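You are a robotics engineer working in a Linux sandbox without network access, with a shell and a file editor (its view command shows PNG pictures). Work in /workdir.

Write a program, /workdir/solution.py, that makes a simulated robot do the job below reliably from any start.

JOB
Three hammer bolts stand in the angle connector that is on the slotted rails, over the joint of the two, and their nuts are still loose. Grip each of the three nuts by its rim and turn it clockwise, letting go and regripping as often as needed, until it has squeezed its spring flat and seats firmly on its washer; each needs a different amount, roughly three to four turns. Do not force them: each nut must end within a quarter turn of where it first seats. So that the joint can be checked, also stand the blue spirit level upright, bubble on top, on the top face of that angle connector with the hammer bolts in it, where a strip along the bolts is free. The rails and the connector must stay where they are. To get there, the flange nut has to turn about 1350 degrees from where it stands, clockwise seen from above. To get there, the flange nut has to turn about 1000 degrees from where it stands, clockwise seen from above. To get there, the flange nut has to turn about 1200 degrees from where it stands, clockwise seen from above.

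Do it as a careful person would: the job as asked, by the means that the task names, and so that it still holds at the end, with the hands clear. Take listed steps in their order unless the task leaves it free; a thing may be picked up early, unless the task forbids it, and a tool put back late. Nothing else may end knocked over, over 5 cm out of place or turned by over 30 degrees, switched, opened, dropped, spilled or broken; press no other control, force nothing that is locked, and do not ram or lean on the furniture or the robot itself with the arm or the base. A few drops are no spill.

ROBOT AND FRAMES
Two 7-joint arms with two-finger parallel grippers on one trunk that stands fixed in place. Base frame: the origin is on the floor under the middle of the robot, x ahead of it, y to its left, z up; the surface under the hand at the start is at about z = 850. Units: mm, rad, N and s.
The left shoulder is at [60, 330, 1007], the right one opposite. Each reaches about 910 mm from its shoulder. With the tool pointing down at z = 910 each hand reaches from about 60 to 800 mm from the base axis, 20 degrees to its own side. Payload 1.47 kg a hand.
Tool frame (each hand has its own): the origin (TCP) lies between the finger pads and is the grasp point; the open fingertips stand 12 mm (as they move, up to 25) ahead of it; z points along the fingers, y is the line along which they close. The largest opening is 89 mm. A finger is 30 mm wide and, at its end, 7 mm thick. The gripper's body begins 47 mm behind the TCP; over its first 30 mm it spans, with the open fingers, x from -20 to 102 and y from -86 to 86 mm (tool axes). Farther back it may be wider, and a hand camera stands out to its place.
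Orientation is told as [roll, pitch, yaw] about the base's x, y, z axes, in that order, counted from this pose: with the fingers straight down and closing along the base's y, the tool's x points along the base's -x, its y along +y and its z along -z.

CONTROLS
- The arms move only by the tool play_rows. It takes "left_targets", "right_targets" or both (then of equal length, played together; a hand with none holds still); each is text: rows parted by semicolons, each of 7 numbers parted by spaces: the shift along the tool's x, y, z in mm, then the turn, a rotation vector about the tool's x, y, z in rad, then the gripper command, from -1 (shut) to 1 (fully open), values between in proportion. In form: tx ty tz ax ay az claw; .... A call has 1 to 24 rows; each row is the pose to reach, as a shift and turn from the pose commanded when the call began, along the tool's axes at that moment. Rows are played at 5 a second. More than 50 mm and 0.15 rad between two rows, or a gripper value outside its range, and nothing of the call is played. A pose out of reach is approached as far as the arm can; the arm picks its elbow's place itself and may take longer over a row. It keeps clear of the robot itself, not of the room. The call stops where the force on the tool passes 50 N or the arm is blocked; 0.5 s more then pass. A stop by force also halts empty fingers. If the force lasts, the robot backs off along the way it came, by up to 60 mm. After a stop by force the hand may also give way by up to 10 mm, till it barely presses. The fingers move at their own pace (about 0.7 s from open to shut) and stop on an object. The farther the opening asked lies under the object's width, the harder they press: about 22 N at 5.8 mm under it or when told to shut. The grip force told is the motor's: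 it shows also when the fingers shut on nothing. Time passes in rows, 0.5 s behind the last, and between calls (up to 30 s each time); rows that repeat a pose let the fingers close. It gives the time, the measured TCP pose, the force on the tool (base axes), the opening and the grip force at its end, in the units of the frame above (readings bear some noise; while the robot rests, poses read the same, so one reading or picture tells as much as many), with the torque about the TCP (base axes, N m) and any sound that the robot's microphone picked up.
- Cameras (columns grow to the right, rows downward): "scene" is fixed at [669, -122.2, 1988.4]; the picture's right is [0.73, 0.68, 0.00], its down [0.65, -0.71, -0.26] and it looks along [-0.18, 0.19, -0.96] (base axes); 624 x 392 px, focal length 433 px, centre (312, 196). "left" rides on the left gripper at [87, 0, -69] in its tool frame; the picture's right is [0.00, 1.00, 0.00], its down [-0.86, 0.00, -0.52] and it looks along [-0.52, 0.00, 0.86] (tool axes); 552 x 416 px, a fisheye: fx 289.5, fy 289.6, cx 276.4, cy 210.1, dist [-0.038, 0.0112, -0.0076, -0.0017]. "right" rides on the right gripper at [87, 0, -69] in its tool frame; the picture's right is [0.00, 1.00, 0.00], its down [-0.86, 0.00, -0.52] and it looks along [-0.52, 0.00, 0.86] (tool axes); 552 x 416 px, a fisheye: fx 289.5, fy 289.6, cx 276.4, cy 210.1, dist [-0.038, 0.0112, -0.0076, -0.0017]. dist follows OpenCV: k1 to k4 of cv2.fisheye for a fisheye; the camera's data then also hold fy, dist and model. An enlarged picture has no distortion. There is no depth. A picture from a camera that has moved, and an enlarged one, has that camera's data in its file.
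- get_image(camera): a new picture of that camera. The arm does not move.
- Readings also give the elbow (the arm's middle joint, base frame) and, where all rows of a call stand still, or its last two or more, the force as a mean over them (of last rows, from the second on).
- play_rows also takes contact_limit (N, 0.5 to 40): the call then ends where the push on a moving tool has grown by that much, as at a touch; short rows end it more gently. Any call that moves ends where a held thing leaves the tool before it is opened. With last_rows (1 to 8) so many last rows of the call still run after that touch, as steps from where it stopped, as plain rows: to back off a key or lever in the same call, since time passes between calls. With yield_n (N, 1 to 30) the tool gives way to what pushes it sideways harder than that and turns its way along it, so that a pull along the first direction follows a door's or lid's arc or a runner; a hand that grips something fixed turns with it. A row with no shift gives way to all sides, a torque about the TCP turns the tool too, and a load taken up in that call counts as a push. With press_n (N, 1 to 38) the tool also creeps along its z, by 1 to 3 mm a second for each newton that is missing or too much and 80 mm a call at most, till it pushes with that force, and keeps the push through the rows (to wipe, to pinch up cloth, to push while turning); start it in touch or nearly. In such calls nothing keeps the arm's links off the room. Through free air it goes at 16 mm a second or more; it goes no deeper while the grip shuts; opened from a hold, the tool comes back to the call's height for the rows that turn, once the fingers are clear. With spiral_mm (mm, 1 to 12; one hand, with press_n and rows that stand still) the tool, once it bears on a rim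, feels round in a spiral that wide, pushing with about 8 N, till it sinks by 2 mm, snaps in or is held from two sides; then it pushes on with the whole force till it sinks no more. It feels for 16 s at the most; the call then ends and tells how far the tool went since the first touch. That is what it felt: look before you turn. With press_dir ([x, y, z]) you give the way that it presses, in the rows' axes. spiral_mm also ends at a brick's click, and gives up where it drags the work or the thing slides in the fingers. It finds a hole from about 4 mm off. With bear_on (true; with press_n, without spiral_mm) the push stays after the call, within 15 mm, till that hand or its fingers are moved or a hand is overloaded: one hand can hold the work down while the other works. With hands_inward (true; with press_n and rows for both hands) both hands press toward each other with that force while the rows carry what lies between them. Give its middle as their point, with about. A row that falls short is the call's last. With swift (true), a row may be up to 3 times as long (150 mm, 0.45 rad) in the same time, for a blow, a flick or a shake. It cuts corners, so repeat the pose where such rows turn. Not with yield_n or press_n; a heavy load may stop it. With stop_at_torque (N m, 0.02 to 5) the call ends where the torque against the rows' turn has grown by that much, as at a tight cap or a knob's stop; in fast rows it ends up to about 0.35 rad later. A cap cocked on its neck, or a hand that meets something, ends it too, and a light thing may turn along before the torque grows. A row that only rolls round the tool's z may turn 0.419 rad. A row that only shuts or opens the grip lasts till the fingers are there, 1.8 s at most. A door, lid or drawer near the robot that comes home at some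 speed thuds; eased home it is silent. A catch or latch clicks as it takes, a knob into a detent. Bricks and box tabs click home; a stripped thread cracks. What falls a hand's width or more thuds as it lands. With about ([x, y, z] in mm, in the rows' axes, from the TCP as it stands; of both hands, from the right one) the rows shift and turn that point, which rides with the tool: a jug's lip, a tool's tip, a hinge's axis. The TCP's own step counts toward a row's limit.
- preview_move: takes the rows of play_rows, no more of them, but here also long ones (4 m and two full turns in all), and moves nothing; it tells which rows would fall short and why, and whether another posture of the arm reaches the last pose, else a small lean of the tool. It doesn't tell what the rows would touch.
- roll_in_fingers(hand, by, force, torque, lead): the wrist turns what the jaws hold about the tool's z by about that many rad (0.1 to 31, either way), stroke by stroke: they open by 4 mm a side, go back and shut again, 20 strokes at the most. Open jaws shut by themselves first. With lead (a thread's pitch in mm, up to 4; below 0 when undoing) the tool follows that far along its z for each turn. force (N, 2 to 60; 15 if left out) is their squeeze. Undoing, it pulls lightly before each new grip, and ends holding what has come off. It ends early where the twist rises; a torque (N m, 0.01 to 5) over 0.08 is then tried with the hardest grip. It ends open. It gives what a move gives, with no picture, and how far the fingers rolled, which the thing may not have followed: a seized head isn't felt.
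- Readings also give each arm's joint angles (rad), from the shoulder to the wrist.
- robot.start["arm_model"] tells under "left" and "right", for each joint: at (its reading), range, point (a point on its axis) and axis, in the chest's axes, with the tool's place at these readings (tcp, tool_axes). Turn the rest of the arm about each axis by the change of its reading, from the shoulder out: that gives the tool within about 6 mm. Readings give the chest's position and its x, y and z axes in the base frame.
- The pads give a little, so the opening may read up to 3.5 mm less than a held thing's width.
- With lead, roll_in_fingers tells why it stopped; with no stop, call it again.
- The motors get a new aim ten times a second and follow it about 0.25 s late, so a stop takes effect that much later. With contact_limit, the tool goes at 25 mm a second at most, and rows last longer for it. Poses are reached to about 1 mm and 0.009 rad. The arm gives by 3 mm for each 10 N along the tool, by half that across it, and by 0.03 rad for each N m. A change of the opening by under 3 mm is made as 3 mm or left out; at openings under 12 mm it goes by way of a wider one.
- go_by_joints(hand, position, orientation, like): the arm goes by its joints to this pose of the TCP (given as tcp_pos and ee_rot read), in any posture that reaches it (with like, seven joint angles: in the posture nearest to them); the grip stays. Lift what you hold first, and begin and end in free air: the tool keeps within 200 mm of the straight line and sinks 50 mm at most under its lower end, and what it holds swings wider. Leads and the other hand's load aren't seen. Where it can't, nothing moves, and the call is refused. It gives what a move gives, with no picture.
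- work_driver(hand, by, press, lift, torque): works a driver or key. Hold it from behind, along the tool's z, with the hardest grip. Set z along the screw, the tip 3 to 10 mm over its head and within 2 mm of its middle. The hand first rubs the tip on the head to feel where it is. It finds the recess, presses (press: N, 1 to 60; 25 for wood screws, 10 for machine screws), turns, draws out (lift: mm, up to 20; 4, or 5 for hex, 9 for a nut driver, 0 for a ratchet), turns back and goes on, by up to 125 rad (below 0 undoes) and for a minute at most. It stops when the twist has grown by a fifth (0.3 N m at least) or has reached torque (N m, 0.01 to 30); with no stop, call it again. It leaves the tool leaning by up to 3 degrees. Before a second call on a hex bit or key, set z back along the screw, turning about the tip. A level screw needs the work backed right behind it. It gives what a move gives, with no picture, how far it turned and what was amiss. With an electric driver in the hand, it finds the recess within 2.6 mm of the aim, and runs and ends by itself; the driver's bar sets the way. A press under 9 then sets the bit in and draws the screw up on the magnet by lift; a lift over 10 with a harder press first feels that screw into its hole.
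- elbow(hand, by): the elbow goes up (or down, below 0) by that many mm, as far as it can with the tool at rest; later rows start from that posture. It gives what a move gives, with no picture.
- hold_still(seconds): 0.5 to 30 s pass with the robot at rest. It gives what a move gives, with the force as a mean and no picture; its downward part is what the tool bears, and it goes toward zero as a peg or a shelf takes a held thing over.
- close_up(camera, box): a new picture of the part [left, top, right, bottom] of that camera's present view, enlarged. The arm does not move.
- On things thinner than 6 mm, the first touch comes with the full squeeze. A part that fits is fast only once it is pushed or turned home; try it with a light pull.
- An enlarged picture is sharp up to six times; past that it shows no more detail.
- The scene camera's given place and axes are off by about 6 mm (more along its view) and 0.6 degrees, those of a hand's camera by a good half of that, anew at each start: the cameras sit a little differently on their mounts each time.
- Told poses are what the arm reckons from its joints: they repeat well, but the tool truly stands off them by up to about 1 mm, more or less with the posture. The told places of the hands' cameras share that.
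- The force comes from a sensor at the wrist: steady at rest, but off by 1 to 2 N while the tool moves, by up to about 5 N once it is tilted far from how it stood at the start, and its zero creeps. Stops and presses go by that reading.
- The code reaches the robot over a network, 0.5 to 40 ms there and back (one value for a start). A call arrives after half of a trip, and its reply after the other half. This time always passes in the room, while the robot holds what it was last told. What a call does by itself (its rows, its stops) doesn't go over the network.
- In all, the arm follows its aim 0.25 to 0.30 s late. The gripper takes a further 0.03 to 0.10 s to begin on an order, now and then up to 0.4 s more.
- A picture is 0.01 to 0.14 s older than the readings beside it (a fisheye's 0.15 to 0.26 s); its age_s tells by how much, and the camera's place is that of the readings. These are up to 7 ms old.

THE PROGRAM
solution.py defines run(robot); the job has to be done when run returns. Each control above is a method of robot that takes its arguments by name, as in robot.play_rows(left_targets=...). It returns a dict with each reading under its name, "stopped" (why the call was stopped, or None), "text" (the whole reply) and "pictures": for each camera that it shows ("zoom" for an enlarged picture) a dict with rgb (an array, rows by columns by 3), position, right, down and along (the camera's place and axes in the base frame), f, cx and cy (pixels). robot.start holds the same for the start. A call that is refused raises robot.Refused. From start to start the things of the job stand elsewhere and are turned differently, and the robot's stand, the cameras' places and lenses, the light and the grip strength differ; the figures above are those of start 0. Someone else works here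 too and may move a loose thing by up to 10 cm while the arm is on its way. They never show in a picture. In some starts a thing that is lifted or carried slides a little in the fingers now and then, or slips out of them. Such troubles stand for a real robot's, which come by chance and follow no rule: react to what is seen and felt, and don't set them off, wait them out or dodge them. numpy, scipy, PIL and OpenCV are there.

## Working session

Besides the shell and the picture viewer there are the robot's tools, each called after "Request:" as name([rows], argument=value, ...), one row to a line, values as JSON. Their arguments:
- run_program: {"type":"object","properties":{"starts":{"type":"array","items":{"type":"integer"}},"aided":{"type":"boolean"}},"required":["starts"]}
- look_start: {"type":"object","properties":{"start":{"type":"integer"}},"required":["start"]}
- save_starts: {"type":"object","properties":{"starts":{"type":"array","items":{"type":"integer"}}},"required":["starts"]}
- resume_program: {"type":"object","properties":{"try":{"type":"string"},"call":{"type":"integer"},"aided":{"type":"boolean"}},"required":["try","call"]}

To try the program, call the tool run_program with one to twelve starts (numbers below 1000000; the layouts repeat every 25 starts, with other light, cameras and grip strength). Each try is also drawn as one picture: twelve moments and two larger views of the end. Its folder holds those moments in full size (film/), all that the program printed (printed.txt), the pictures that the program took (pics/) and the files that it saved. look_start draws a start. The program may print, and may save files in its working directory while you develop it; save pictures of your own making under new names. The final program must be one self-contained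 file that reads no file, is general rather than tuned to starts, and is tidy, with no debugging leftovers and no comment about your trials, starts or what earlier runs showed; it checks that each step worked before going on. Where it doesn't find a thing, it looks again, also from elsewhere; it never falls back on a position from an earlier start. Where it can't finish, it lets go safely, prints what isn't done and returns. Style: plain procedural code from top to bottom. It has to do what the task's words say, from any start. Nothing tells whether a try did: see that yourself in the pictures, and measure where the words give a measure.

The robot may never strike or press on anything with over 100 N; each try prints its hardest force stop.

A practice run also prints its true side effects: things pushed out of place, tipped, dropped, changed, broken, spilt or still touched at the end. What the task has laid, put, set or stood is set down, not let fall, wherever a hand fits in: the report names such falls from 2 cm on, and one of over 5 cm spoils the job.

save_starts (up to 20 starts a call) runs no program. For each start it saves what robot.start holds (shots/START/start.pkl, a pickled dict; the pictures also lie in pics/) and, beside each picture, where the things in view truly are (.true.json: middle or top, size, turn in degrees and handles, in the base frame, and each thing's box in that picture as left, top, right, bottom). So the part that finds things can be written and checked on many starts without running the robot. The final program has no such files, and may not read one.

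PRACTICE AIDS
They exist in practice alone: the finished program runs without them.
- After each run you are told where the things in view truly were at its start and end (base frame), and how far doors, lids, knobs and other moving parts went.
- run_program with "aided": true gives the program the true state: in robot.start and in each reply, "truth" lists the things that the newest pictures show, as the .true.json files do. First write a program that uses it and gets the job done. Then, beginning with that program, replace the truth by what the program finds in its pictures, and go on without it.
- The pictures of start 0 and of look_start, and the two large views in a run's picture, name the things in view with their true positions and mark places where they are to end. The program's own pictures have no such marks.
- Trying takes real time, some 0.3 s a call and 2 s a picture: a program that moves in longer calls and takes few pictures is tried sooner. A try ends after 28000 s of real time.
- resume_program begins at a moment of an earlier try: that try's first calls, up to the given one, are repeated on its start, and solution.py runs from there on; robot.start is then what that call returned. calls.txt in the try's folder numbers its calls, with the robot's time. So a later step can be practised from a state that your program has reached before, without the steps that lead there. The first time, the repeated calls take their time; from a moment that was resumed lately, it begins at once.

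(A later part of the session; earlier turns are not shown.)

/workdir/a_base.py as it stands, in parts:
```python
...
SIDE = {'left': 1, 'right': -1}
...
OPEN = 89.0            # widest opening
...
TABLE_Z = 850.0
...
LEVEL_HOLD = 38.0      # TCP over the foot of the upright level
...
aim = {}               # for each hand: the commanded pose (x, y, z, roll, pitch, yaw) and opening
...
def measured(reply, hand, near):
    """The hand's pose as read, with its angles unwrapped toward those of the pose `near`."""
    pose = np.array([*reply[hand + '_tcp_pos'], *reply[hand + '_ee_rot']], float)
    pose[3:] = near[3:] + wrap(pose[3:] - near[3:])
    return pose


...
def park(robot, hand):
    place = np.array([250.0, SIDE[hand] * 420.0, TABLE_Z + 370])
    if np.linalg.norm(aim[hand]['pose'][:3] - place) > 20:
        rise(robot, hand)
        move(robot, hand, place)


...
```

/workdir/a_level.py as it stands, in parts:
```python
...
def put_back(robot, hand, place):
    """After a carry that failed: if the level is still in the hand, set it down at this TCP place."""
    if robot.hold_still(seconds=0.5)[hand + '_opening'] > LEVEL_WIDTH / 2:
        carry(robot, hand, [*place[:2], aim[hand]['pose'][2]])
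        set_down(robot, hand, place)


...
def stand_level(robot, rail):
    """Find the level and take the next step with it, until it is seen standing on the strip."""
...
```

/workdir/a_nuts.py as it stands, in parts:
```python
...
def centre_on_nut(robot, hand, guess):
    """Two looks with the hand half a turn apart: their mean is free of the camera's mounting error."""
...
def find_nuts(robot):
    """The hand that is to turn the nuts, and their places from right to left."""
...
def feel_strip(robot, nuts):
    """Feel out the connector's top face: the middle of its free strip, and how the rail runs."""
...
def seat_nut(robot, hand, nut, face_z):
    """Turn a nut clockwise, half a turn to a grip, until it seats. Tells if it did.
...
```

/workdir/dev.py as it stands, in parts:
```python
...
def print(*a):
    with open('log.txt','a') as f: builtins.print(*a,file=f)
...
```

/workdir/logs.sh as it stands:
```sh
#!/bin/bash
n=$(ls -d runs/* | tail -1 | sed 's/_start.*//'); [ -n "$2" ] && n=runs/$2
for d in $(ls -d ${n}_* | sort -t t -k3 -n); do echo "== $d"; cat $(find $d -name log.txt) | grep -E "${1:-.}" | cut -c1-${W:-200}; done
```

Request:
run_program(starts=[4,1,5,10,11,12,13,14,15,16,17,18], aided=true)

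```text
start 4: the program ran to its end; ended at 66 s after 39 calls; force stops 0; side effects: none; picture: runs/018_start4/film.png
truly, at the start (base frame, mm): flange nut middle [503.0, -202.0, 975.0], turned to 700.0 degrees (shut 0.0, open 2051.0); flange nut middle [501.0, -102.0, 974.0], turned to 1050.0 degrees (shut 0.0, open 2051.0); flange nut middle [500.0, -2.0, 975.0], turned to 850.0 degrees (shut 0.0, open 2051.0); spirit level middle [833.0, 91.0, 876.0], turned 117.0 degrees; angle connector middle [484.0, -27.0, 916.0], turned 90.0 degrees; sprung washer middle [500.0, -2.0, 961.0], slid to 8.0 (shut 0.0, open 18.0); sprung washer middle [501.0, -102.0, 961.0], slid to 8.0 (shut 0.0, open 18.0); hammer bolt middle [501.0, -102.0, 965.0], turned 91.0 degrees; sprung washer middle [503.0, -202.0, 961.0], slid to 8.0 (shut 0.0, open 18.0); hammer bolt middle [503.0, -202.0, 965.0], turned 91.0 degrees
truly, at the end (base frame, mm): flange nut middle [503.0, -202.0, 975.0], turned to 700.0 degrees (shut 0.0, open 2051.0); flange nut middle [501.0, -102.0, 974.0], turned to 1050.0 degrees (shut 0.0, open 2051.0); flange nut middle [500.0, -2.0, 975.0], turned to 850.0 degrees (shut 0.0, open 2051.0); spirit level middle [463.0, -27.0, 984.0], turned 91.0 degrees; angle connector middle [484.0, -27.0, 916.0], turned 90.0 degrees; slotted rail middle [505.0, -342.0, 900.0], turned 91.0 degrees; sprung washer middle [503.0, -202.0, 961.0], slid to 8.0 (shut 0.0, open 18.0); hammer bolt middle [503.0, -202.0, 965.0], turned 91.0 degrees; slotted rail middle [500.0, 241.0, 900.0], turned 90.0 degrees
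truly, parts that move: flange nut turns from 0 (shut) to 2051 (open) degrees: 700 at the start, 700 to 700 on the way, 700 at the end; flange nut turns from 0 (shut) to 2051 (open) degrees: 1050 at the start, 1050 to 1050 on the way, 1050 at the end; flange nut turns from 0 (shut) to 2051 (open) degrees: 850 at the start, 850 to 850 on the way, 850 at the end; sprung washer slides from 0 (shut) to 18 (open) mm: 8 at the start, 8 to 8 on the way, 8 at the end

start 1: the program ran to its end; ended at 64 s after 38 calls; force stops 0; side effects: none; picture: runs/018_start1/film.png
truly, at the start (base frame, mm): flange nut middle [453.0, -152.0, 975.0], turned to 700.0 degrees (shut 0.0, open 2051.0); flange nut middle [451.0, -52.0, 974.0], turned to 1050.0 degrees (shut 0.0, open 2051.0); flange nut middle [450.0, 48.0, 975.0], turned to 850.0 degrees (shut 0.0, open 2051.0); spirit level middle [714.0, -64.0, 876.0], turned 45.0 degrees; angle connector middle [434.0, 23.0, 916.0], turned 90.0 degrees; sprung washer middle [450.0, 48.0, 961.0], slid to 8.0 (shut 0.0, open 18.0); hammer bolt middle [450.0, 48.0, 965.0], turned 90.0 degrees; sprung washer middle [451.0, -52.0, 961.0], slid to 8.0 (shut 0.0, open 18.0); hammer bolt middle [451.0, -52.0, 965.0], turned 91.0 degrees; sprung washer middle [453.0, -152.0, 961.0], slid to 8.0 (shut 0.0, open 18.0); hammer bolt middle [453.0, -152.0, 965.0], turned 91.0 degrees; slotted rail middle [450.0, 291.0, 900.0], turned 90.0 degrees
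truly, at the end (base frame, mm): flange nut middle [453.0, -152.0, 975.0], turned to 700.0 degrees (shut 0.0, open 2051.0); flange nut middle [451.0, -52.0, 974.0], turned to 1050.0 degrees (shut 0.0, open 2051.0); flange nut middle [450.0, 48.0, 975.0], turned to 850.0 degrees (shut 0.0, open 2051.0); spirit level middle [413.0, 23.0, 984.0], turned 91.0 degrees; angle connector middle [434.0, 23.0, 916.0], turned 90.0 degrees; slotted rail middle [450.0, 291.0, 900.0], turned 90.0 degrees; slotted rail middle [455.0, -292.0, 900.0], turned 91.0 degrees; sprung washer middle [453.0, -152.0, 961.0], slid to 8.0 (shut 0.0, open 18.0); hammer bolt middle [453.0, -152.0, 965.0], turned 91.0 degrees; direction switch middle [567.0, -623.0, 1013.0], slid to 5.0 (shut -5.0, open 5.0); impact wrench middle [577.0, -629.0, 993.0], turned -95.0 degrees
truly, parts that move: flange nut turns from 0 (shut) to 2051 (open) degrees: 700 at the start, 700 to 700 on the way, 700 at the end; flange nut turns from 0 (shut) to 2051 (open) degrees: 1050 at the start, 1050 to 1050 on the way, 1050 at the end; flange nut turns from 0 (shut) to 2051 (open) degrees: 850 at the start, 850 to 850 on the way, 850 at the end; sprung washer slides from 0 (shut) to 18 (open) mm: 8 at the start, -0 to 8 on the way, 8 at the end; direction switch slides from -5 (shut) to 5 (open) mm: 5 at the start, 5 to 5 on the way, 5 at the end; flange nut turns from 0 (shut) to 3703 (open) degrees: -0 at the start, -0 to -0 on the way, -0 at the end

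start 5: the program ran to its end; ended at 37 s after 24 calls; force stops 0; side effects: none; picture: runs/018_start5/film.png
truly, at the start (base frame, mm): flange nut middle [403.0, -102.0, 975.0], turned to 700.0 degrees (shut 0.0, open 2051.0); flange nut middle [401.0, -2.0, 974.0], turned to 1050.0 degrees (shut 0.0, open 2051.0); flange nut middle [400.0, 98.0, 975.0], turned to 850.0 degrees (shut 0.0, open 2051.0); spirit level middle [628.0, 37.0, 876.0], turned -88.0 degrees; angle connector middle [384.0, 73.0, 916.0], turned 90.0 degrees; sprung washer middle [403.0, -102.0, 961.0], slid to 8.0 (shut 0.0, open 18.0); sprung washer middle [400.0, 98.0, 961.0], slid to 8.0 (shut 0.0, open 18.0); hammer bolt middle [403.0, -102.0, 965.0], turned 91.0 degrees; hammer bolt middle [400.0, 98.0, 965.0], turned 90.0 degrees; sprung washer middle [401.0, -2.0, 961.0], slid to 8.0 (shut 0.0, open 18.0); hammer bolt middle [401.0, -2.0, 965.0], turned 91.0 degrees; slotted rail middle [405.0, -242.0, 900.0], turned 91.0 degrees; slotted rail middle [400.0, 341.0, 900.0], turned 90.0 degrees
truly, at the end (base frame, mm): flange nut middle [403.0, -102.0, 975.0], turned to 700.0 degrees (shut 0.0, open 2051.0); flange nut middle [401.0, -2.0, 974.0], turned to 1050.0 degrees (shut 0.0, open 2051.0); flange nut middle [400.0, 98.0, 975.0], turned to 850.0 degrees (shut 0.0, open 2051.0); spirit level middle [363.0, 75.0, 984.0], turned -89.0 degrees; angle connector middle [384.0, 73.0, 916.0], turned 90.0 degrees; slotted rail middle [400.0, 341.0, 900.0], turned 90.0 degrees; direction switch middle [516.0, -573.0, 1013.0], slid to 5.0 (shut -5.0, open 5.0); impact wrench middle [527.0, -579.0, 993.0], turned -95.0 degrees; slotted rail middle [405.0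, -242.0, 900.0], turned 91.0 degrees; pack release key middle [472.0, -574.0, 921.0], slid to -0.0 (shut 0.0, open 4.0); sprung washer middle [403.0, -102.0, 961.0], slid to 8.0 (shut 0.0, open 18.0); hammer bolt middle [403.0, -102.0, 965.0], turned 91.0 degrees; sprung washer middle [400.0, 98.0, 961.0], slid to 8.0 (shut 0.0, open 18.0); hammer bolt middle [400.0, 98.0, 965.0], turned 90.0 degrees
truly, parts that move: flange nut turns from 0 (shut) to 2051 (open) degrees: 700 at the start, 700 to 700 on the way, 700 at the end; flange nut turns from 0 (shut) to 2051 (open) degrees: 1050 at the start, 1050 to 1050 on the way, 1050 at the end; flange nut turns from 0 (shut) to 2051 (open) degrees: 850 at the start, 850 to 850 on the way, 850 at the end; sprung washer slides from 0 (shut) to 18 (open) mm: 8 at the start, 8 to 8 on the way, 8 at the end; direction switch slides from -5 (shut) to 5 (open) mm: 5 at the start, 5 to 5 on the way, 5 at the end; wrench trigger slides from 0 (shut) to 8 (open) mm: -0 at the start, -0 to -0 on the way, -0 at the end; pack release key slides from 0 (shut) to 4 (open) mm: -0 at the start, -0 to -0 on the way, -0 at the end

start 10: the program ran to its end; ended at 60 s after 37 calls; force stops 0; side effects: none; picture: runs/018_start10/film.png
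truly, at the start (base frame, mm): flange nut middle [503.0, -102.0, 975.0], turned to 700.0 degrees (shut 0.0, open 2051.0); flange nut middle [501.0, -2.0, 974.0], turned to 1050.0 degrees (shut 0.0, open 2051.0); flange nut middle [500.0, 98.0, 975.0], turned to 850.0 degrees (shut 0.0, open 2051.0); spirit level middle [780.0, 131.0, 876.0], turned -37.0 degrees; angle connector middle [484.0, 73.0, 916.0], turned 90.0 degrees; sprung washer middle [503.0, -102.0, 961.0], slid to 8.0 (shut 0.0, open 18.0); hammer bolt middle [503.0, -102.0, 965.0], turned 91.0 degrees; sprung washer middle [501.0, -2.0, 961.0], slid to 8.0 (shut 0.0, open 18.0); hammer bolt middle [501.0, -2.0, 965.0], turned 91.0 degrees; sprung washer middle [500.0, 98.0, 961.0], slid to 8.0 (shut 0.0, open 18.0); hammer bolt middle [500.0, 98.0, 965.0], turned 90.0 degrees; slotted rail middle [505.0, -242.0, 900.0], turned 91.0 degrees; slotted rail middle [500.0, 341.0, 900.0], turned 90.0 degrees
truly, at the end (base frame, mm): flange nut middle [503.0, -102.0, 975.0], turned to 700.0 degrees (shut 0.0, open 2051.0); flange nut middle [501.0, -2.0, 974.0], turned to 1050.0 degrees (shut 0.0, open 2051.0); flange nut middle [500.0, 98.0, 975.0], turned to 850.0 degrees (shut 0.0, open 2051.0); spirit level middle [463.0, 74.0, 984.0], turned -89.0 degrees; angle connector middle [484.0, 73.0, 916.0], turned 90.0 degrees; slotted rail middle [500.0, 341.0, 900.0], turned 90.0 degrees; slotted rail middle [505.0, -242.0, 900.0], turned 91.0 degrees
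truly, parts that move: flange nut turns from 0 (shut) to 2051 (open) degrees: 700 at the start, 700 to 700 on the way, 700 at the end; flange nut turns from 0 (shut) to 2051 (open) degrees: 1050 at the start, 1050 to 1050 on the way, 1050 at the end; flange nut turns from 0 (shut) to 2051 (open) degrees: 850 at the start, 850 to 850 on the way, 850 at the end; sprung washer slides from 0 (shut) to 18 (open) mm: 8 at the start, 8 to 8 on the way, 8 at the end; direction switch slides from -5 (shut) to 5 (open) mm: 5 at the start, 5 to 5 on the way, 5 at the end

start 11: the program ran to its end; ended at 69 s after 38 calls; force stops 0; side effects: none; picture: runs/018_start11/film.png
truly, at the start (base frame, mm): flange nut middle [453.0, -152.0, 975.0], turned to 700.0 degrees (shut 0.0, open 2051.0); flange nut middle [451.0, -52.0, 974.0], turned to 1050.0 degrees (shut 0.0, open 2051.0); flange nut middle [450.0, 48.0, 975.0], turned to 850.0 degrees (shut 0.0, open 2051.0); spirit level middle [770.0, -134.0, 876.0], turned -154.0 degrees; angle connector middle [434.0, 23.0, 916.0], turned 90.0 degrees; sprung washer middle [450.0, 48.0, 961.0], slid to 8.0 (shut 0.0, open 18.0); hammer bolt middle [450.0, 48.0, 965.0], turned 90.0 degrees; sprung washer middle [451.0, -52.0, 961.0], slid to 8.0 (shut 0.0, open 18.0); hammer bolt middle [451.0, -52.0, 965.0], turned 91.0 degrees; sprung washer middle [453.0, -152.0, 961.0], slid to 8.0 (shut 0.0, open 18.0); hammer bolt middle [453.0, -152.0, 965.0], turned 91.0 degrees; slotted rail middle [450.0, 291.0, 900.0], turned 90.0 degrees; slotted rail middle [455.0, -292.0, 900.0], turned 91.0 degrees
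truly, at the end (base frame, mm): flange nut middle [453.0, -152.0, 975.0], turned to 700.0 degrees (shut 0.0, open 2051.0); flange nut middle [451.0, -52.0, 974.0], turned to 1050.0 degrees (shut 0.0, open 2051.0); flange nut middle [450.0, 48.0, 975.0], turned to 850.0 degrees (shut 0.0, open 2051.0); spirit level middle [413.0, 22.0, 984.0], turned -89.0 degrees; angle connector middle [434.0, 23.0, 916.0], turned 90.0 degrees; slotted rail middle [450.0, 291.0, 900.0], turned 90.0 degrees; slotted rail middle [455.0, -292.0, 900.0], turned 91.0 degrees; sprung washer middle [453.0, -152.0, 961.0], slid to 8.0 (shut 0.0, open 18.0); hammer bolt middle [453.0, -152.0, 965.0], turned 91.0 degrees; direction switch middle [566.0, -623.0, 1013.0], slid to 5.0 (shut -5.0, open 5.0); impact wrench middle [577.0, -629.0, 993.0], turned -95.0 degrees
truly, parts that move: flange nut turns from 0 (shut) to 2051 (open) degrees: 700 at the start, 700 to 700 on the way, 700 at the end; flange nut turns from 0 (shut) to 2051 (open) degrees: 1050 at the start, 1050 to 1050 on the way, 1050 at the end; flange nut turns from 0 (shut) to 2051 (open) degrees: 850 at the start, 850 to 850 on the way, 850 at the end; sprung washer slides from 0 (shut) to 18 (open) mm: 8 at the start, -0 to 8 on the way, 8 at the end; direction switch slides from -5 (shut) to 5 (open) mm: 5 at the start, 5 to 5 on the way, 5 at the end; flange nut turns from 0 (shut) to 3703 (open) degrees: -0 at the start, -0 to -0 on the way, -0 at the end; flange nut turns from 0 (shut) to 3703 (open) degrees: -0 at the start, -0 to -0 on the way, -0 at the end

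start 12: the program ran to its end; ended at 66 s after 38 calls; force stops 0; side effects: none; picture: runs/018_start12/film.png
truly, at the start (base frame, mm): flange nut middle [453.0, -52.0, 975.0], turned to 700.0 degrees (shut 0.0, open 2051.0); flange nut middle [451.0, 48.0, 974.0], turned to 1050.0 degrees (shut 0.0, open 2051.0); flange nut middle [450.0, 148.0, 975.0], turned to 850.0 degrees (shut 0.0, open 2051.0); spirit level middle [761.0, 126.0, 876.0], turned -157.0 degrees; angle connector middle [434.0, 123.0, 916.0], turned 90.0 degrees; sprung washer middle [450.0, 148.0, 961.0], slid to 8.0 (shut 0.0, open 18.0); hammer bolt middle [450.0, 148.0, 965.0], turned 90.0 degrees; sprung washer middle [451.0, 48.0, 961.0], slid to 8.0 (shut 0.0, open 18.0); hammer bolt middle [451.0, 48.0, 965.0], turned 91.0 degrees; sprung washer middle [453.0, -52.0, 961.0], slid to 8.0 (shut 0.0, open 18.0); hammer bolt middle [453.0, -52.0, 965.0], turned 91.0 degrees; slotted rail middle [450.0, 391.0, 900.0], turned 90.0 degrees; slotted rail middle [455.0, -192.0, 900.0], turned 91.0 degrees
truly, at the end (base frame, mm): flange nut middle [453.0, -52.0, 975.0], turned to 700.0 degrees (shut 0.0, open 2051.0); flange nut middle [451.0, 48.0, 974.0], turned to 1050.0 degrees (shut 0.0, open 2051.0); flange nut middle [450.0, 148.0, 975.0], turned to 850.0 degrees (shut 0.0, open 2051.0); spirit level middle [413.0, 125.0, 984.0], turned -89.0 degrees; angle connector middle [434.0, 123.0, 916.0], turned 90.0 degrees; slotted rail middle [450.0, 391.0, 900.0], turned 90.0 degrees; impact wrench middle [577.0, -529.0, 993.0], turned -95.0 degrees; pack release key middle [522.0, -524.0, 921.0], slid to -0.0 (shut 0.0, open 4.0); sprung washer middle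 [450.0, 148.0, 961.0], slid to 8.0 (shut 0.0, open 18.0); hammer bolt middle [450.0, 148.0, 965.0], turned 90.0 degrees; slotted rail middle [455.0, -192.0, 900.0], turned 91.0 degrees
truly, parts that move: flange nut turns from 0 (shut) to 2051 (open) degrees: 700 at the start, 700 to 700 on the way, 700 at the end; flange nut turns from 0 (shut) to 2051 (open) degrees: 1050 at the start, 1050 to 1050 on the way, 1050 at the end; flange nut turns from 0 (shut) to 2051 (open) degrees: 850 at the start, 850 to 850 on the way, 850 at the end; sprung washer slides from 0 (shut) to 18 (open) mm: 8 at the start, 8 to 8 on the way, 8 at the end; direction switch slides from -5 (shut) to 5 (open) mm: 5 at the start, 5 to 5 on the way, 5 at the end; pack release key slides from 0 (shut) to 4 (open) mm: -0 at the start, -0 to -0 on the way, -0 at the end; wrench trigger slides from 0 (shut) to 8 (open) mm: -0 at the start, -0 to -0 on the way, -0 at the end

start 13: the program ran to its end; ended at 42 s after 26 calls; force stops 0; side effects: none; picture: runs/018_start13/film.png
truly, at the start (base frame, mm): flange nut middle [403.0, -52.0, 975.0], turned to 700.0 degrees (shut 0.0, open 2051.0); flange nut middle [401.0, 48.0, 974.0], turned to 1050.0 degrees (shut 0.0, open 2051.0); flange nut middle [400.0, 148.0, 975.0], turned to 850.0 degrees (shut 0.0, open 2051.0); spirit level middle [599.0, 272.0, 876.0], turned -64.0 degrees; angle connector middle [384.0, 123.0, 916.0], turned 90.0 degrees; sprung washer middle [403.0, -52.0, 961.0], slid to 8.0 (shut 0.0, open 18.0); hammer bolt middle [403.0, -52.0, 965.0], turned 91.0 degrees; sprung washer middle [401.0, 48.0, 961.0], slid to 8.0 (shut 0.0, open 18.0); hammer bolt middle [401.0, 48.0, 965.0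], turned 91.0 degrees; sprung washer middle [400.0, 148.0, 961.0], slid to 8.0 (shut 0.0, open 18.0); hammer bolt middle [400.0, 148.0, 965.0], turned 90.0 degrees; slotted rail middle [405.0, -192.0, 900.0], turned 91.0 degrees; slotted rail middle [400.0, 391.0, 900.0], turned 90.0 degrees
truly, at the end (base frame, mm): flange nut middle [403.0, -52.0, 975.0], turned to 700.0 degrees (shut 0.0, open 2051.0); flange nut middle [401.0, 48.0, 974.0], turned to 1050.0 degrees (shut 0.0, open 2051.0); flange nut middle [400.0, 148.0, 975.0], turned to 850.0 degrees (shut 0.0, open 2051.0); spirit level middle [364.0, 120.0, 984.0], turned -89.0 degrees; angle connector middle [384.0, 123.0, 916.0], turned 90.0 degrees; slotted rail middle [400.0, 391.0, 900.0], turned 90.0 degrees; impact wrench middle [527.0, -529.0, 993.0], turned -95.0 degrees; pack release key middle [472.0, -524.0, 921.0], slid to -0.0 (shut 0.0, open 4.0); sprung washer middle [400.0, 148.0, 961.0], slid to 8.0 (shut 0.0, open 18.0); hammer bolt middle [400.0, 148.0, 965.0], turned 90.0 degrees; slotted rail middle [405.0, -192.0, 900.0], turned 91.0 degrees; deep socket middle [639.0, -539.0, 1045.0], turned to -0.0 degrees (shut 0.0, open 360.0)
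truly, parts that move: flange nut turns from 0 (shut) to 2051 (open) degrees: 700 at the start, 700 to 700 on the way, 700 at the end; flange nut turns from 0 (shut) to 2051 (open) degrees: 1050 at the start, 1050 to 1050 on the way, 1050 at the end; flange nut turns from 0 (shut) to 2051 (open) degrees: 850 at the start, 850 to 850 on the way, 850 at the end; sprung washer slides from 0 (shut) to 18 (open) mm: 8 at the start, 8 to 8 on the way, 8 at the end; direction switch slides from -5 (shut) to 5 (open) mm: 5 at the start, 5 to 5 on the way, 5 at the end; wrench trigger slides from 0 (shut) to 8 (open) mm: -0 at the start, -0 to -0 on the way, -0 at the end; pack release key slides from 0 (shut) to 4 (open) mm: -0 at the start, -0 to -0 on the way, -0 at the end; deep socket turns from 0 (shut) to 360 (open) degrees: -0 at the start, -0 to -0 on the way, -0 at the end

start 14: the program ran to its end; ended at 59 s after 39 calls; force stops 0; side effects: none; picture: runs/018_start14/film.png
truly, at the start (base frame, mm): flange nut middle [403.0, -2.0, 975.0], turned to 700.0 degrees (shut 0.0, open 2051.0); flange nut middle [401.0, 98.0, 974.0], turned to 1050.0 degrees (shut 0.0, open 2051.0); flange nut middle [400.0, 198.0, 975.0], turned to 850.0 degrees (shut 0.0, open 2051.0); spirit level middle [808.0, 191.0, 876.0], turned -63.0 degrees; angle connector middle [384.0, 173.0, 916.0], turned 90.0 degrees; sprung washer middle [403.0, -2.0, 961.0], slid to 8.0 (shut 0.0, open 18.0); hammer bolt middle [403.0, -2.0, 965.0], turned 91.0 degrees; sprung washer middle [401.0, 98.0, 961.0], slid to 8.0 (shut 0.0, open 18.0); hammer bolt middle [401.0, 98.0, 965.0], turned 91.0 degrees; sprung washer middle [400.0, 198.0, 961.0], slid to 8.0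 (shut 0.0, open 18.0); hammer bolt middle [400.0, 198.0, 965.0], turned 90.0 degrees; slotted rail middle [405.0, -142.0, 900.0], turned 91.0 degrees
truly, at the end (base frame, mm): flange nut middle [403.0, -2.0, 975.0], turned to 700.0 degrees (shut 0.0, open 2051.0); flange nut middle [401.0, 98.0, 974.0], turned to 1050.0 degrees (shut 0.0, open 2051.0); flange nut middle [400.0, 198.0, 975.0], turned to 850.0 degrees (shut 0.0, open 2051.0); spirit level middle [364.0, 174.0, 984.0], turned -89.0 degrees; angle connector middle [384.0, 173.0, 916.0], turned 90.0 degrees; impact wrench middle [527.0, -479.0, 993.0], turned -95.0 degrees; slotted rail middle [400.0, 441.0, 900.0], turned 90.0 degrees; sprung washer middle [400.0, 198.0, 961.0], slid to 8.0 (shut 0.0, open 18.0); hammer bolt middle [400.0, 198.0, 965.0], turned 90.0 degrees; pack release key middle [472.0, -474.0, 921.0], slid to -0.0 (shut 0.0, open 4.0); deep socket middle [639.0, -489.0, 1045.0], turned to -0.0 degrees (shut 0.0, open 360.0); sprung washer middle [401.0, 98.0, 961.0], slid to 8.0 (shut 0.0, open 18.0); battery pack middle [524.0, -479.0, 888.0], turned -95.0 degrees; hammer bolt middle [401.0, 98.0, 965.0], turned 91.0 degrees
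truly, parts that move: flange nut turns from 0 (shut) to 2051 (open) degrees: 700 at the start, 700 to 700 on the way, 700 at the end; flange nut turns from 0 (shut) to 2051 (open) degrees: 1050 at the start, 1050 to 1050 on the way, 1050 at the end; flange nut turns from 0 (shut) to 2051 (open) degrees: 850 at the start, 850 to 850 on the way, 850 at the end; sprung washer slides from 0 (shut) to 18 (open) mm: 8 at the start, 8 to 8 on the way, 8 at the end; direction switch slides from -5 (shut) to 5 (open) mm: 5 at the start, 5 to 5 on the way, 5 at the end; wrench trigger slides from 0 (shut) to 8 (open) mm: -0 at the start, -0 to -0 on the way, -0 at the end; pack release key slides from 0 (shut) to 4 (open) mm: -0 at the start, -0 to -0 on the way, -0 at the end; deep socket turns from 0 (shut) to 360 (open) degrees: -0 at the start, -0 to -0 on the way, -0 at the end

start 15: the program ran to its end; ended at 61 s after 37 calls; force stops 0; side effects: none; picture: runs/018_start15/film.png
truly, at the start (base frame, mm): flange nut middle [453.0, -102.0, 975.0], turned to 700.0 degrees (shut 0.0, open 2051.0); flange nut middle [451.0, -2.0, 974.0], turned to 1050.0 degrees (shut 0.0, open 2051.0); flange nut middle [450.0, 98.0, 975.0], turned to 850.0 degrees (shut 0.0, open 2051.0); spirit level middle [785.0, 121.0, 876.0], turned -162.0 degrees; angle connector middle [434.0, 73.0, 916.0], turned 90.0 degrees; sprung washer middle [453.0, -102.0, 961.0], slid to 8.0 (shut 0.0, open 18.0); hammer bolt middle [453.0, -102.0, 965.0], turned 91.0 degrees; sprung washer middle [451.0, -2.0, 961.0], slid to 8.0 (shut 0.0, open 18.0); hammer bolt middle [451.0, -2.0, 965.0], turned 91.0 degrees; sprung washer middle [450.0, 98.0, 961.0], slid to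 8.0 (shut 0.0, open 18.0); hammer bolt middle [450.0, 98.0, 965.0], turned 90.0 degrees; slotted rail middle [455.0, -242.0, 900.0], turned 91.0 degrees; slotted rail middle [450.0, 341.0, 900.0], turned 90.0 degrees
truly, at the end (base frame, mm): flange nut middle [453.0, -102.0, 975.0], turned to 700.0 degrees (shut 0.0, open 2051.0); flange nut middle [451.0, -2.0, 974.0], turned to 1050.0 degrees (shut 0.0, open 2051.0); flange nut middle [450.0, 98.0, 975.0], turned to 850.0 degrees (shut 0.0, open 2051.0); spirit level middle [413.0, 71.0, 984.0], turned -89.0 degrees; angle connector middle [434.0, 73.0, 916.0], turned 90.0 degrees; slotted rail middle [450.0, 341.0, 900.0], turned 90.0 degrees; impact wrench middle [577.0, -579.0, 993.0], turned -95.0 degrees; slotted rail middle [455.0, -242.0, 900.0], turned 91.0 degrees; pack release key middle [522.0, -574.0, 921.0], slid to -0.0 (shut 0.0, open 4.0)
truly, parts that move: flange nut turns from 0 (shut) to 2051 (open) degrees: 700 at the start, 700 to 700 on the way, 700 at the end; flange nut turns from 0 (shut) to 2051 (open) degrees: 1050 at the start, 1050 to 1050 on the way, 1050 at the end; flange nut turns from 0 (shut) to 2051 (open) degrees: 850 at the start, 850 to 850 on the way, 850 at the end; sprung washer slides from 0 (shut) to 18 (open) mm: 8 at the start, 8 to 8 on the way, 8 at the end; direction switch slides from -5 (shut) to 5 (open) mm: 5 at the start, 5 to 5 on the way, 5 at the end; pack release key slides from 0 (shut) to 4 (open) mm: -0 at the start, -0 to -0 on the way, -0 at the end; wrench trigger slides from 0 (shut) to 8 (open) mm: -0 at the start, -0 to -0 on the way, -0 at the end

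start 16: the program ran to its end; ended at 63 s after 38 calls; force stops 0; side effects: none; picture: runs/018_start16/film.png
truly, at the start (base frame, mm): flange nut middle [503.0, -2.0, 975.0], turned to 700.0 degrees (shut 0.0, open 2051.0); flange nut middle [501.0, 98.0, 974.0], turned to 1050.0 degrees (shut 0.0, open 2051.0); flange nut middle [500.0, 198.0, 975.0], turned to 850.0 degrees (shut 0.0, open 2051.0); spirit level middle [823.0, 169.0, 876.0], turned -31.0 degrees; angle connector middle [484.0, 173.0, 916.0], turned 90.0 degrees; sprung washer middle [503.0, -2.0, 961.0], slid to 8.0 (shut 0.0, open 18.0); hammer bolt middle [503.0, -2.0, 965.0], turned 91.0 degrees; sprung washer middle [501.0, 98.0, 961.0], slid to 8.0 (shut 0.0, open 18.0); hammer bolt middle [501.0, 98.0, 965.0], turned 91.0 degrees; slotted rail middle [505.0, -142.0, 900.0], turned 91.0 degrees; sprung washer middle [500.0, 198.0, 961.0], slid to 8.0 (shut 0.0, open 18.0); hammer bolt middle [500.0, 198.0, 965.0], turned 90.0 degrees
truly, at the end (base frame, mm): flange nut middle [503.0, -2.0, 975.0], turned to 700.0 degrees (shut 0.0, open 2051.0); flange nut middle [501.0, 98.0, 974.0], turned to 1050.0 degrees (shut 0.0, open 2051.0); flange nut middle [500.0, 198.0, 975.0], turned to 850.0 degrees (shut 0.0, open 2051.0); spirit level middle [463.0, 177.0, 984.0], turned -89.0 degrees; angle connector middle [484.0, 173.0, 916.0], turned 90.0 degrees; slotted rail middle [500.0, 441.0, 900.0], turned 90.0 degrees; sprung washer middle [500.0, 198.0, 961.0], slid to 8.0 (shut 0.0, open 18.0); hammer bolt middle [500.0, 198.0, 965.0], turned 90.0 degrees; impact wrench middle [627.0, -479.0, 993.0], turned -95.0 degrees; pack release key middle [572.0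, -474.0, 921.0], slid to -0.0 (shut 0.0, open 4.0)
truly, parts that move: flange nut turns from 0 (shut) to 2051 (open) degrees: 700 at the start, 700 to 700 on the way, 700 at the end; flange nut turns from 0 (shut) to 2051 (open) degrees: 1050 at the start, 1050 to 1050 on the way, 1050 at the end; flange nut turns from 0 (shut) to 2051 (open) degrees: 850 at the start, 850 to 850 on the way, 850 at the end; sprung washer slides from 0 (shut) to 18 (open) mm: 8 at the start, 8 to 8 on the way, 8 at the end; direction switch slides from -5 (shut) to 5 (open) mm: 5 at the start, 5 to 5 on the way, 5 at the end; pack release key slides from 0 (shut) to 4 (open) mm: -0 at the start, -0 to -0 on the way, -0 at the end

start 17: the program ran to its end; ended at 62 s after 38 calls; force stops 0; side effects: none; picture: runs/018_start17/film.png
truly, at the start (base frame, mm): flange nut middle [453.0, -2.0, 975.0], turned to 700.0 degrees (shut 0.0, open 2051.0); flange nut middle [451.0, 98.0, 974.0], turned to 1050.0 degrees (shut 0.0, open 2051.0); flange nut middle [450.0, 198.0, 975.0], turned to 850.0 degrees (shut 0.0, open 2051.0); spirit level middle [795.0, 216.0, 876.0], turned 146.0 degrees; angle connector middle [434.0, 173.0, 916.0], turned 90.0 degrees; sprung washer middle [450.0, 198.0, 961.0], slid to 8.0 (shut 0.0, open 18.0); sprung washer middle [453.0, -2.0, 961.0], slid to 8.0 (shut 0.0, open 18.0); hammer bolt middle [450.0, 198.0, 965.0], turned 90.0 degrees; hammer bolt middle [453.0, -2.0, 965.0], turned 91.0 degrees; sprung washer middle [451.0, 98.0, 961.0], slid to 8.0 (shut 0.0, open 18.0); hammer bolt middle [451.0, 98.0, 965.0], turned 91.0 degrees; slotted rail middle [455.0, -142.0, 900.0], turned 91.0 degrees; slotted rail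 middle [450.0, 441.0, 900.0], turned 90.0 degrees
truly, at the end (base frame, mm): flange nut middle [453.0, -2.0, 975.0], turned to 700.0 degrees (shut 0.0, open 2051.0); flange nut middle [451.0, 98.0, 974.0], turned to 1050.0 degrees (shut 0.0, open 2051.0); flange nut middle [450.0, 198.0, 975.0], turned to 850.0 degrees (shut 0.0, open 2051.0); spirit level middle [413.0, 172.0, 984.0], turned 91.0 degrees; angle connector middle [434.0, 173.0, 916.0], turned 90.0 degrees; slotted rail middle [450.0, 441.0, 900.0], turned 90.0 degrees; impact wrench middle [577.0, -479.0, 993.0], turned -95.0 degrees; sprung washer middle [450.0, 198.0, 961.0], slid to 8.0 (shut 0.0, open 18.0); hammer bolt middle [450.0, 198.0, 965.0], turned 90.0 degrees; pack release key middle [522.0, -474.0, 921.0], slid to -0.0 (shut 0.0, open 4.0)
truly, parts that move: flange nut turns from 0 (shut) to 2051 (open) degrees: 700 at the start, 700 to 700 on the way, 700 at the end; flange nut turns from 0 (shut) to 2051 (open) degrees: 1050 at the start, 1050 to 1050 on the way, 1050 at the end; flange nut turns from 0 (shut) to 2051 (open) degrees: 850 at the start, 850 to 850 on the way, 850 at the end; sprung washer slides from 0 (shut) to 18 (open) mm: 8 at the start, 8 to 8 on the way, 8 at the end; direction switch slides from -5 (shut) to 5 (open) mm: 5 at the start, 5 to 5 on the way, 5 at the end; pack release key slides from 0 (shut) to 4 (open) mm: -0 at the start, -0 to -0 on the way, -0 at the end; wrench trigger slides from 0 (shut) to 8 (open) mm: -0 at the start, -0 to -0 on the way, -0 at the end

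start 18: the program ran to its end; ended at 61 s after 38 calls; force stops 0; side effects: none; picture: runs/018_start18/film.png
truly, at the start (base frame, mm): flange nut middle [453.0, -52.0, 975.0], turned to 700.0 degrees (shut 0.0, open 2051.0); flange nut middle [451.0, 48.0, 974.0], turned to 1050.0 degrees (shut 0.0, open 2051.0); flange nut middle [450.0, 148.0, 975.0], turned to 850.0 degrees (shut 0.0, open 2051.0); spirit level middle [769.0, 115.0, 876.0], turned -51.0 degrees; angle connector middle [434.0, 123.0, 916.0], turned 90.0 degrees; sprung washer middle [450.0, 148.0, 961.0], slid to 8.0 (shut 0.0, open 18.0); hammer bolt middle [450.0, 148.0, 965.0], turned 90.0 degrees; sprung washer middle [451.0, 48.0, 961.0], slid to 8.0 (shut 0.0, open 18.0); hammer bolt middle [451.0, 48.0, 965.0], turned 91.0 degrees; sprung washer middle [453.0, -52.0, 961.0], slid to 8.0 (shut 0.0, open 18.0); hammer bolt middle [453.0, -52.0, 965.0], turned 91.0 degrees; slotted rail middle [455.0, -192.0, 900.0], turned 91.0 degrees; slotted rail middle [450.0, 391.0, 900.0], turned 90.0 degrees
truly, at the end (base frame, mm): flange nut middle [453.0, -52.0, 975.0], turned to 700.0 degrees (shut 0.0, open 2051.0); flange nut middle [451.0, 48.0, 974.0], turned to 1050.0 degrees (shut 0.0, open 2051.0); flange nut middle [450.0, 148.0, 975.0], turned to 850.0 degrees (shut 0.0, open 2051.0); spirit level middle [413.0, 124.0, 984.0], turned -89.0 degrees; angle connector middle [434.0, 123.0, 916.0], turned 90.0 degrees; slotted rail middle [450.0, 391.0, 900.0], turned 90.0 degrees; impact wrench middle [577.0, -529.0, 993.0], turned -95.0 degrees; pack release key middle [522.0, -524.0, 921.0], slid to -0.0 (shut 0.0, open 4.0); sprung washer middle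 [450.0, 148.0, 961.0], slid to 8.0 (shut 0.0, open 18.0); hammer bolt middle [450.0, 148.0, 965.0], turned 90.0 degrees; slotted rail middle [455.0, -192.0, 900.0], turned 91.0 degrees
truly, parts that move: flange nut turns from 0 (shut) to 2051 (open) degrees: 700 at the start, 700 to 700 on the way, 700 at the end; flange nut turns from 0 (shut) to 2051 (open) degrees: 1050 at the start, 1050 to 1050 on the way, 1050 at the end; flange nut turns from 0 (shut) to 2051 (open) degrees: 850 at the start, 850 to 850 on the way, 850 at the end; sprung washer slides from 0 (shut) to 18 (open) mm: 8 at the start, 8 to 8 on the way, 8 at the end; direction switch slides from -5 (shut) to 5 (open) mm: 5 at the start, 5 to 5 on the way, 5 at the end; pack release key slides from 0 (shut) to 4 (open) mm: -0 at the start, -0 to -0 on the way, -0 at the end; wrench trigger slides from 0 (shut) to 8 (open) mm: -0 at the start, -0 to -0 on the way, -0 at the end
```

```bash
cd /workdir && ./logs.sh 'DONE|left the|blocked|short|heard' | tr '\n' ' '; cat > a_run.py <<'E'


# ---------------------------------------------------------------- the job

def let_go(robot, hand):
    """Lower whatever the hand still holds until it is borne, and take the hand away."""
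    if aim[hand]['gap'] == 0:
        put_back(robot, hand, np.array([*aim[hand]['pose'][:2], TABLE_Z + LEVEL_HOLD]))
    park(robot, hand)


def run(robot):
    for hand in SIDE:
        aim[hand] = {'pose': measured(robot.start, hand, np.zeros(6)), 'gap': OPEN}
    names = ['seat the right nut', 'seat the middle nut', 'seat the left nut']
    to_do = names + ['stand the spirit level on the connector']
    try:
        hand, nuts = find_nuts(robot)
        rail = feel_strip(robot, nuts)
        for name, nut in zip(names, nuts):
            for _ in range(3):
                if seat_nut(robot, hand, nut, rail['strip'][2]):
                    to_do.remove(name)
                    break
                nut = centre_on_nut(robot, hand, nut)
                if nut is None:
                    break
        stand_level(robot, rail)
        to_do.pop()
    except (NotDone, robot.Refused) as trouble:
        print('Stopped:', trouble)
    for hand in SIDE:
        let_go(robot, hand)
    print('Not done: ' + '; '.join(to_do) if to_do else 'The nuts are seated and the level stands on the connector.')
E
cat > build.sh <<'E'
#!/bin/bash
cd /workdir; { cat a_base.py; printf '\n\n# ---------------------------------------------------------------- finding the nuts\n'; cat a_nuts.py; printf '\n'; cat a_level.py a_run.py; [ "$1" = dev ] && cat dev.py; } > solution.py; python -c "import solution"; wc -l solution.py
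E
chmod +x build.sh; ./build.sh dev
```

```text
== runs/018_start1 DONE == runs/018_start4 DONE == runs/018_start5 DONE == runs/018_start10 DONE == runs/018_start11 DONE == runs/018_start12 DONE == runs/018_start13 DONE == runs/018_start14 DONE == runs/018_start15 DONE == runs/018_start16 DONE == runs/018_start17 DONE == runs/018_start18 DONE 658 solution.py
```

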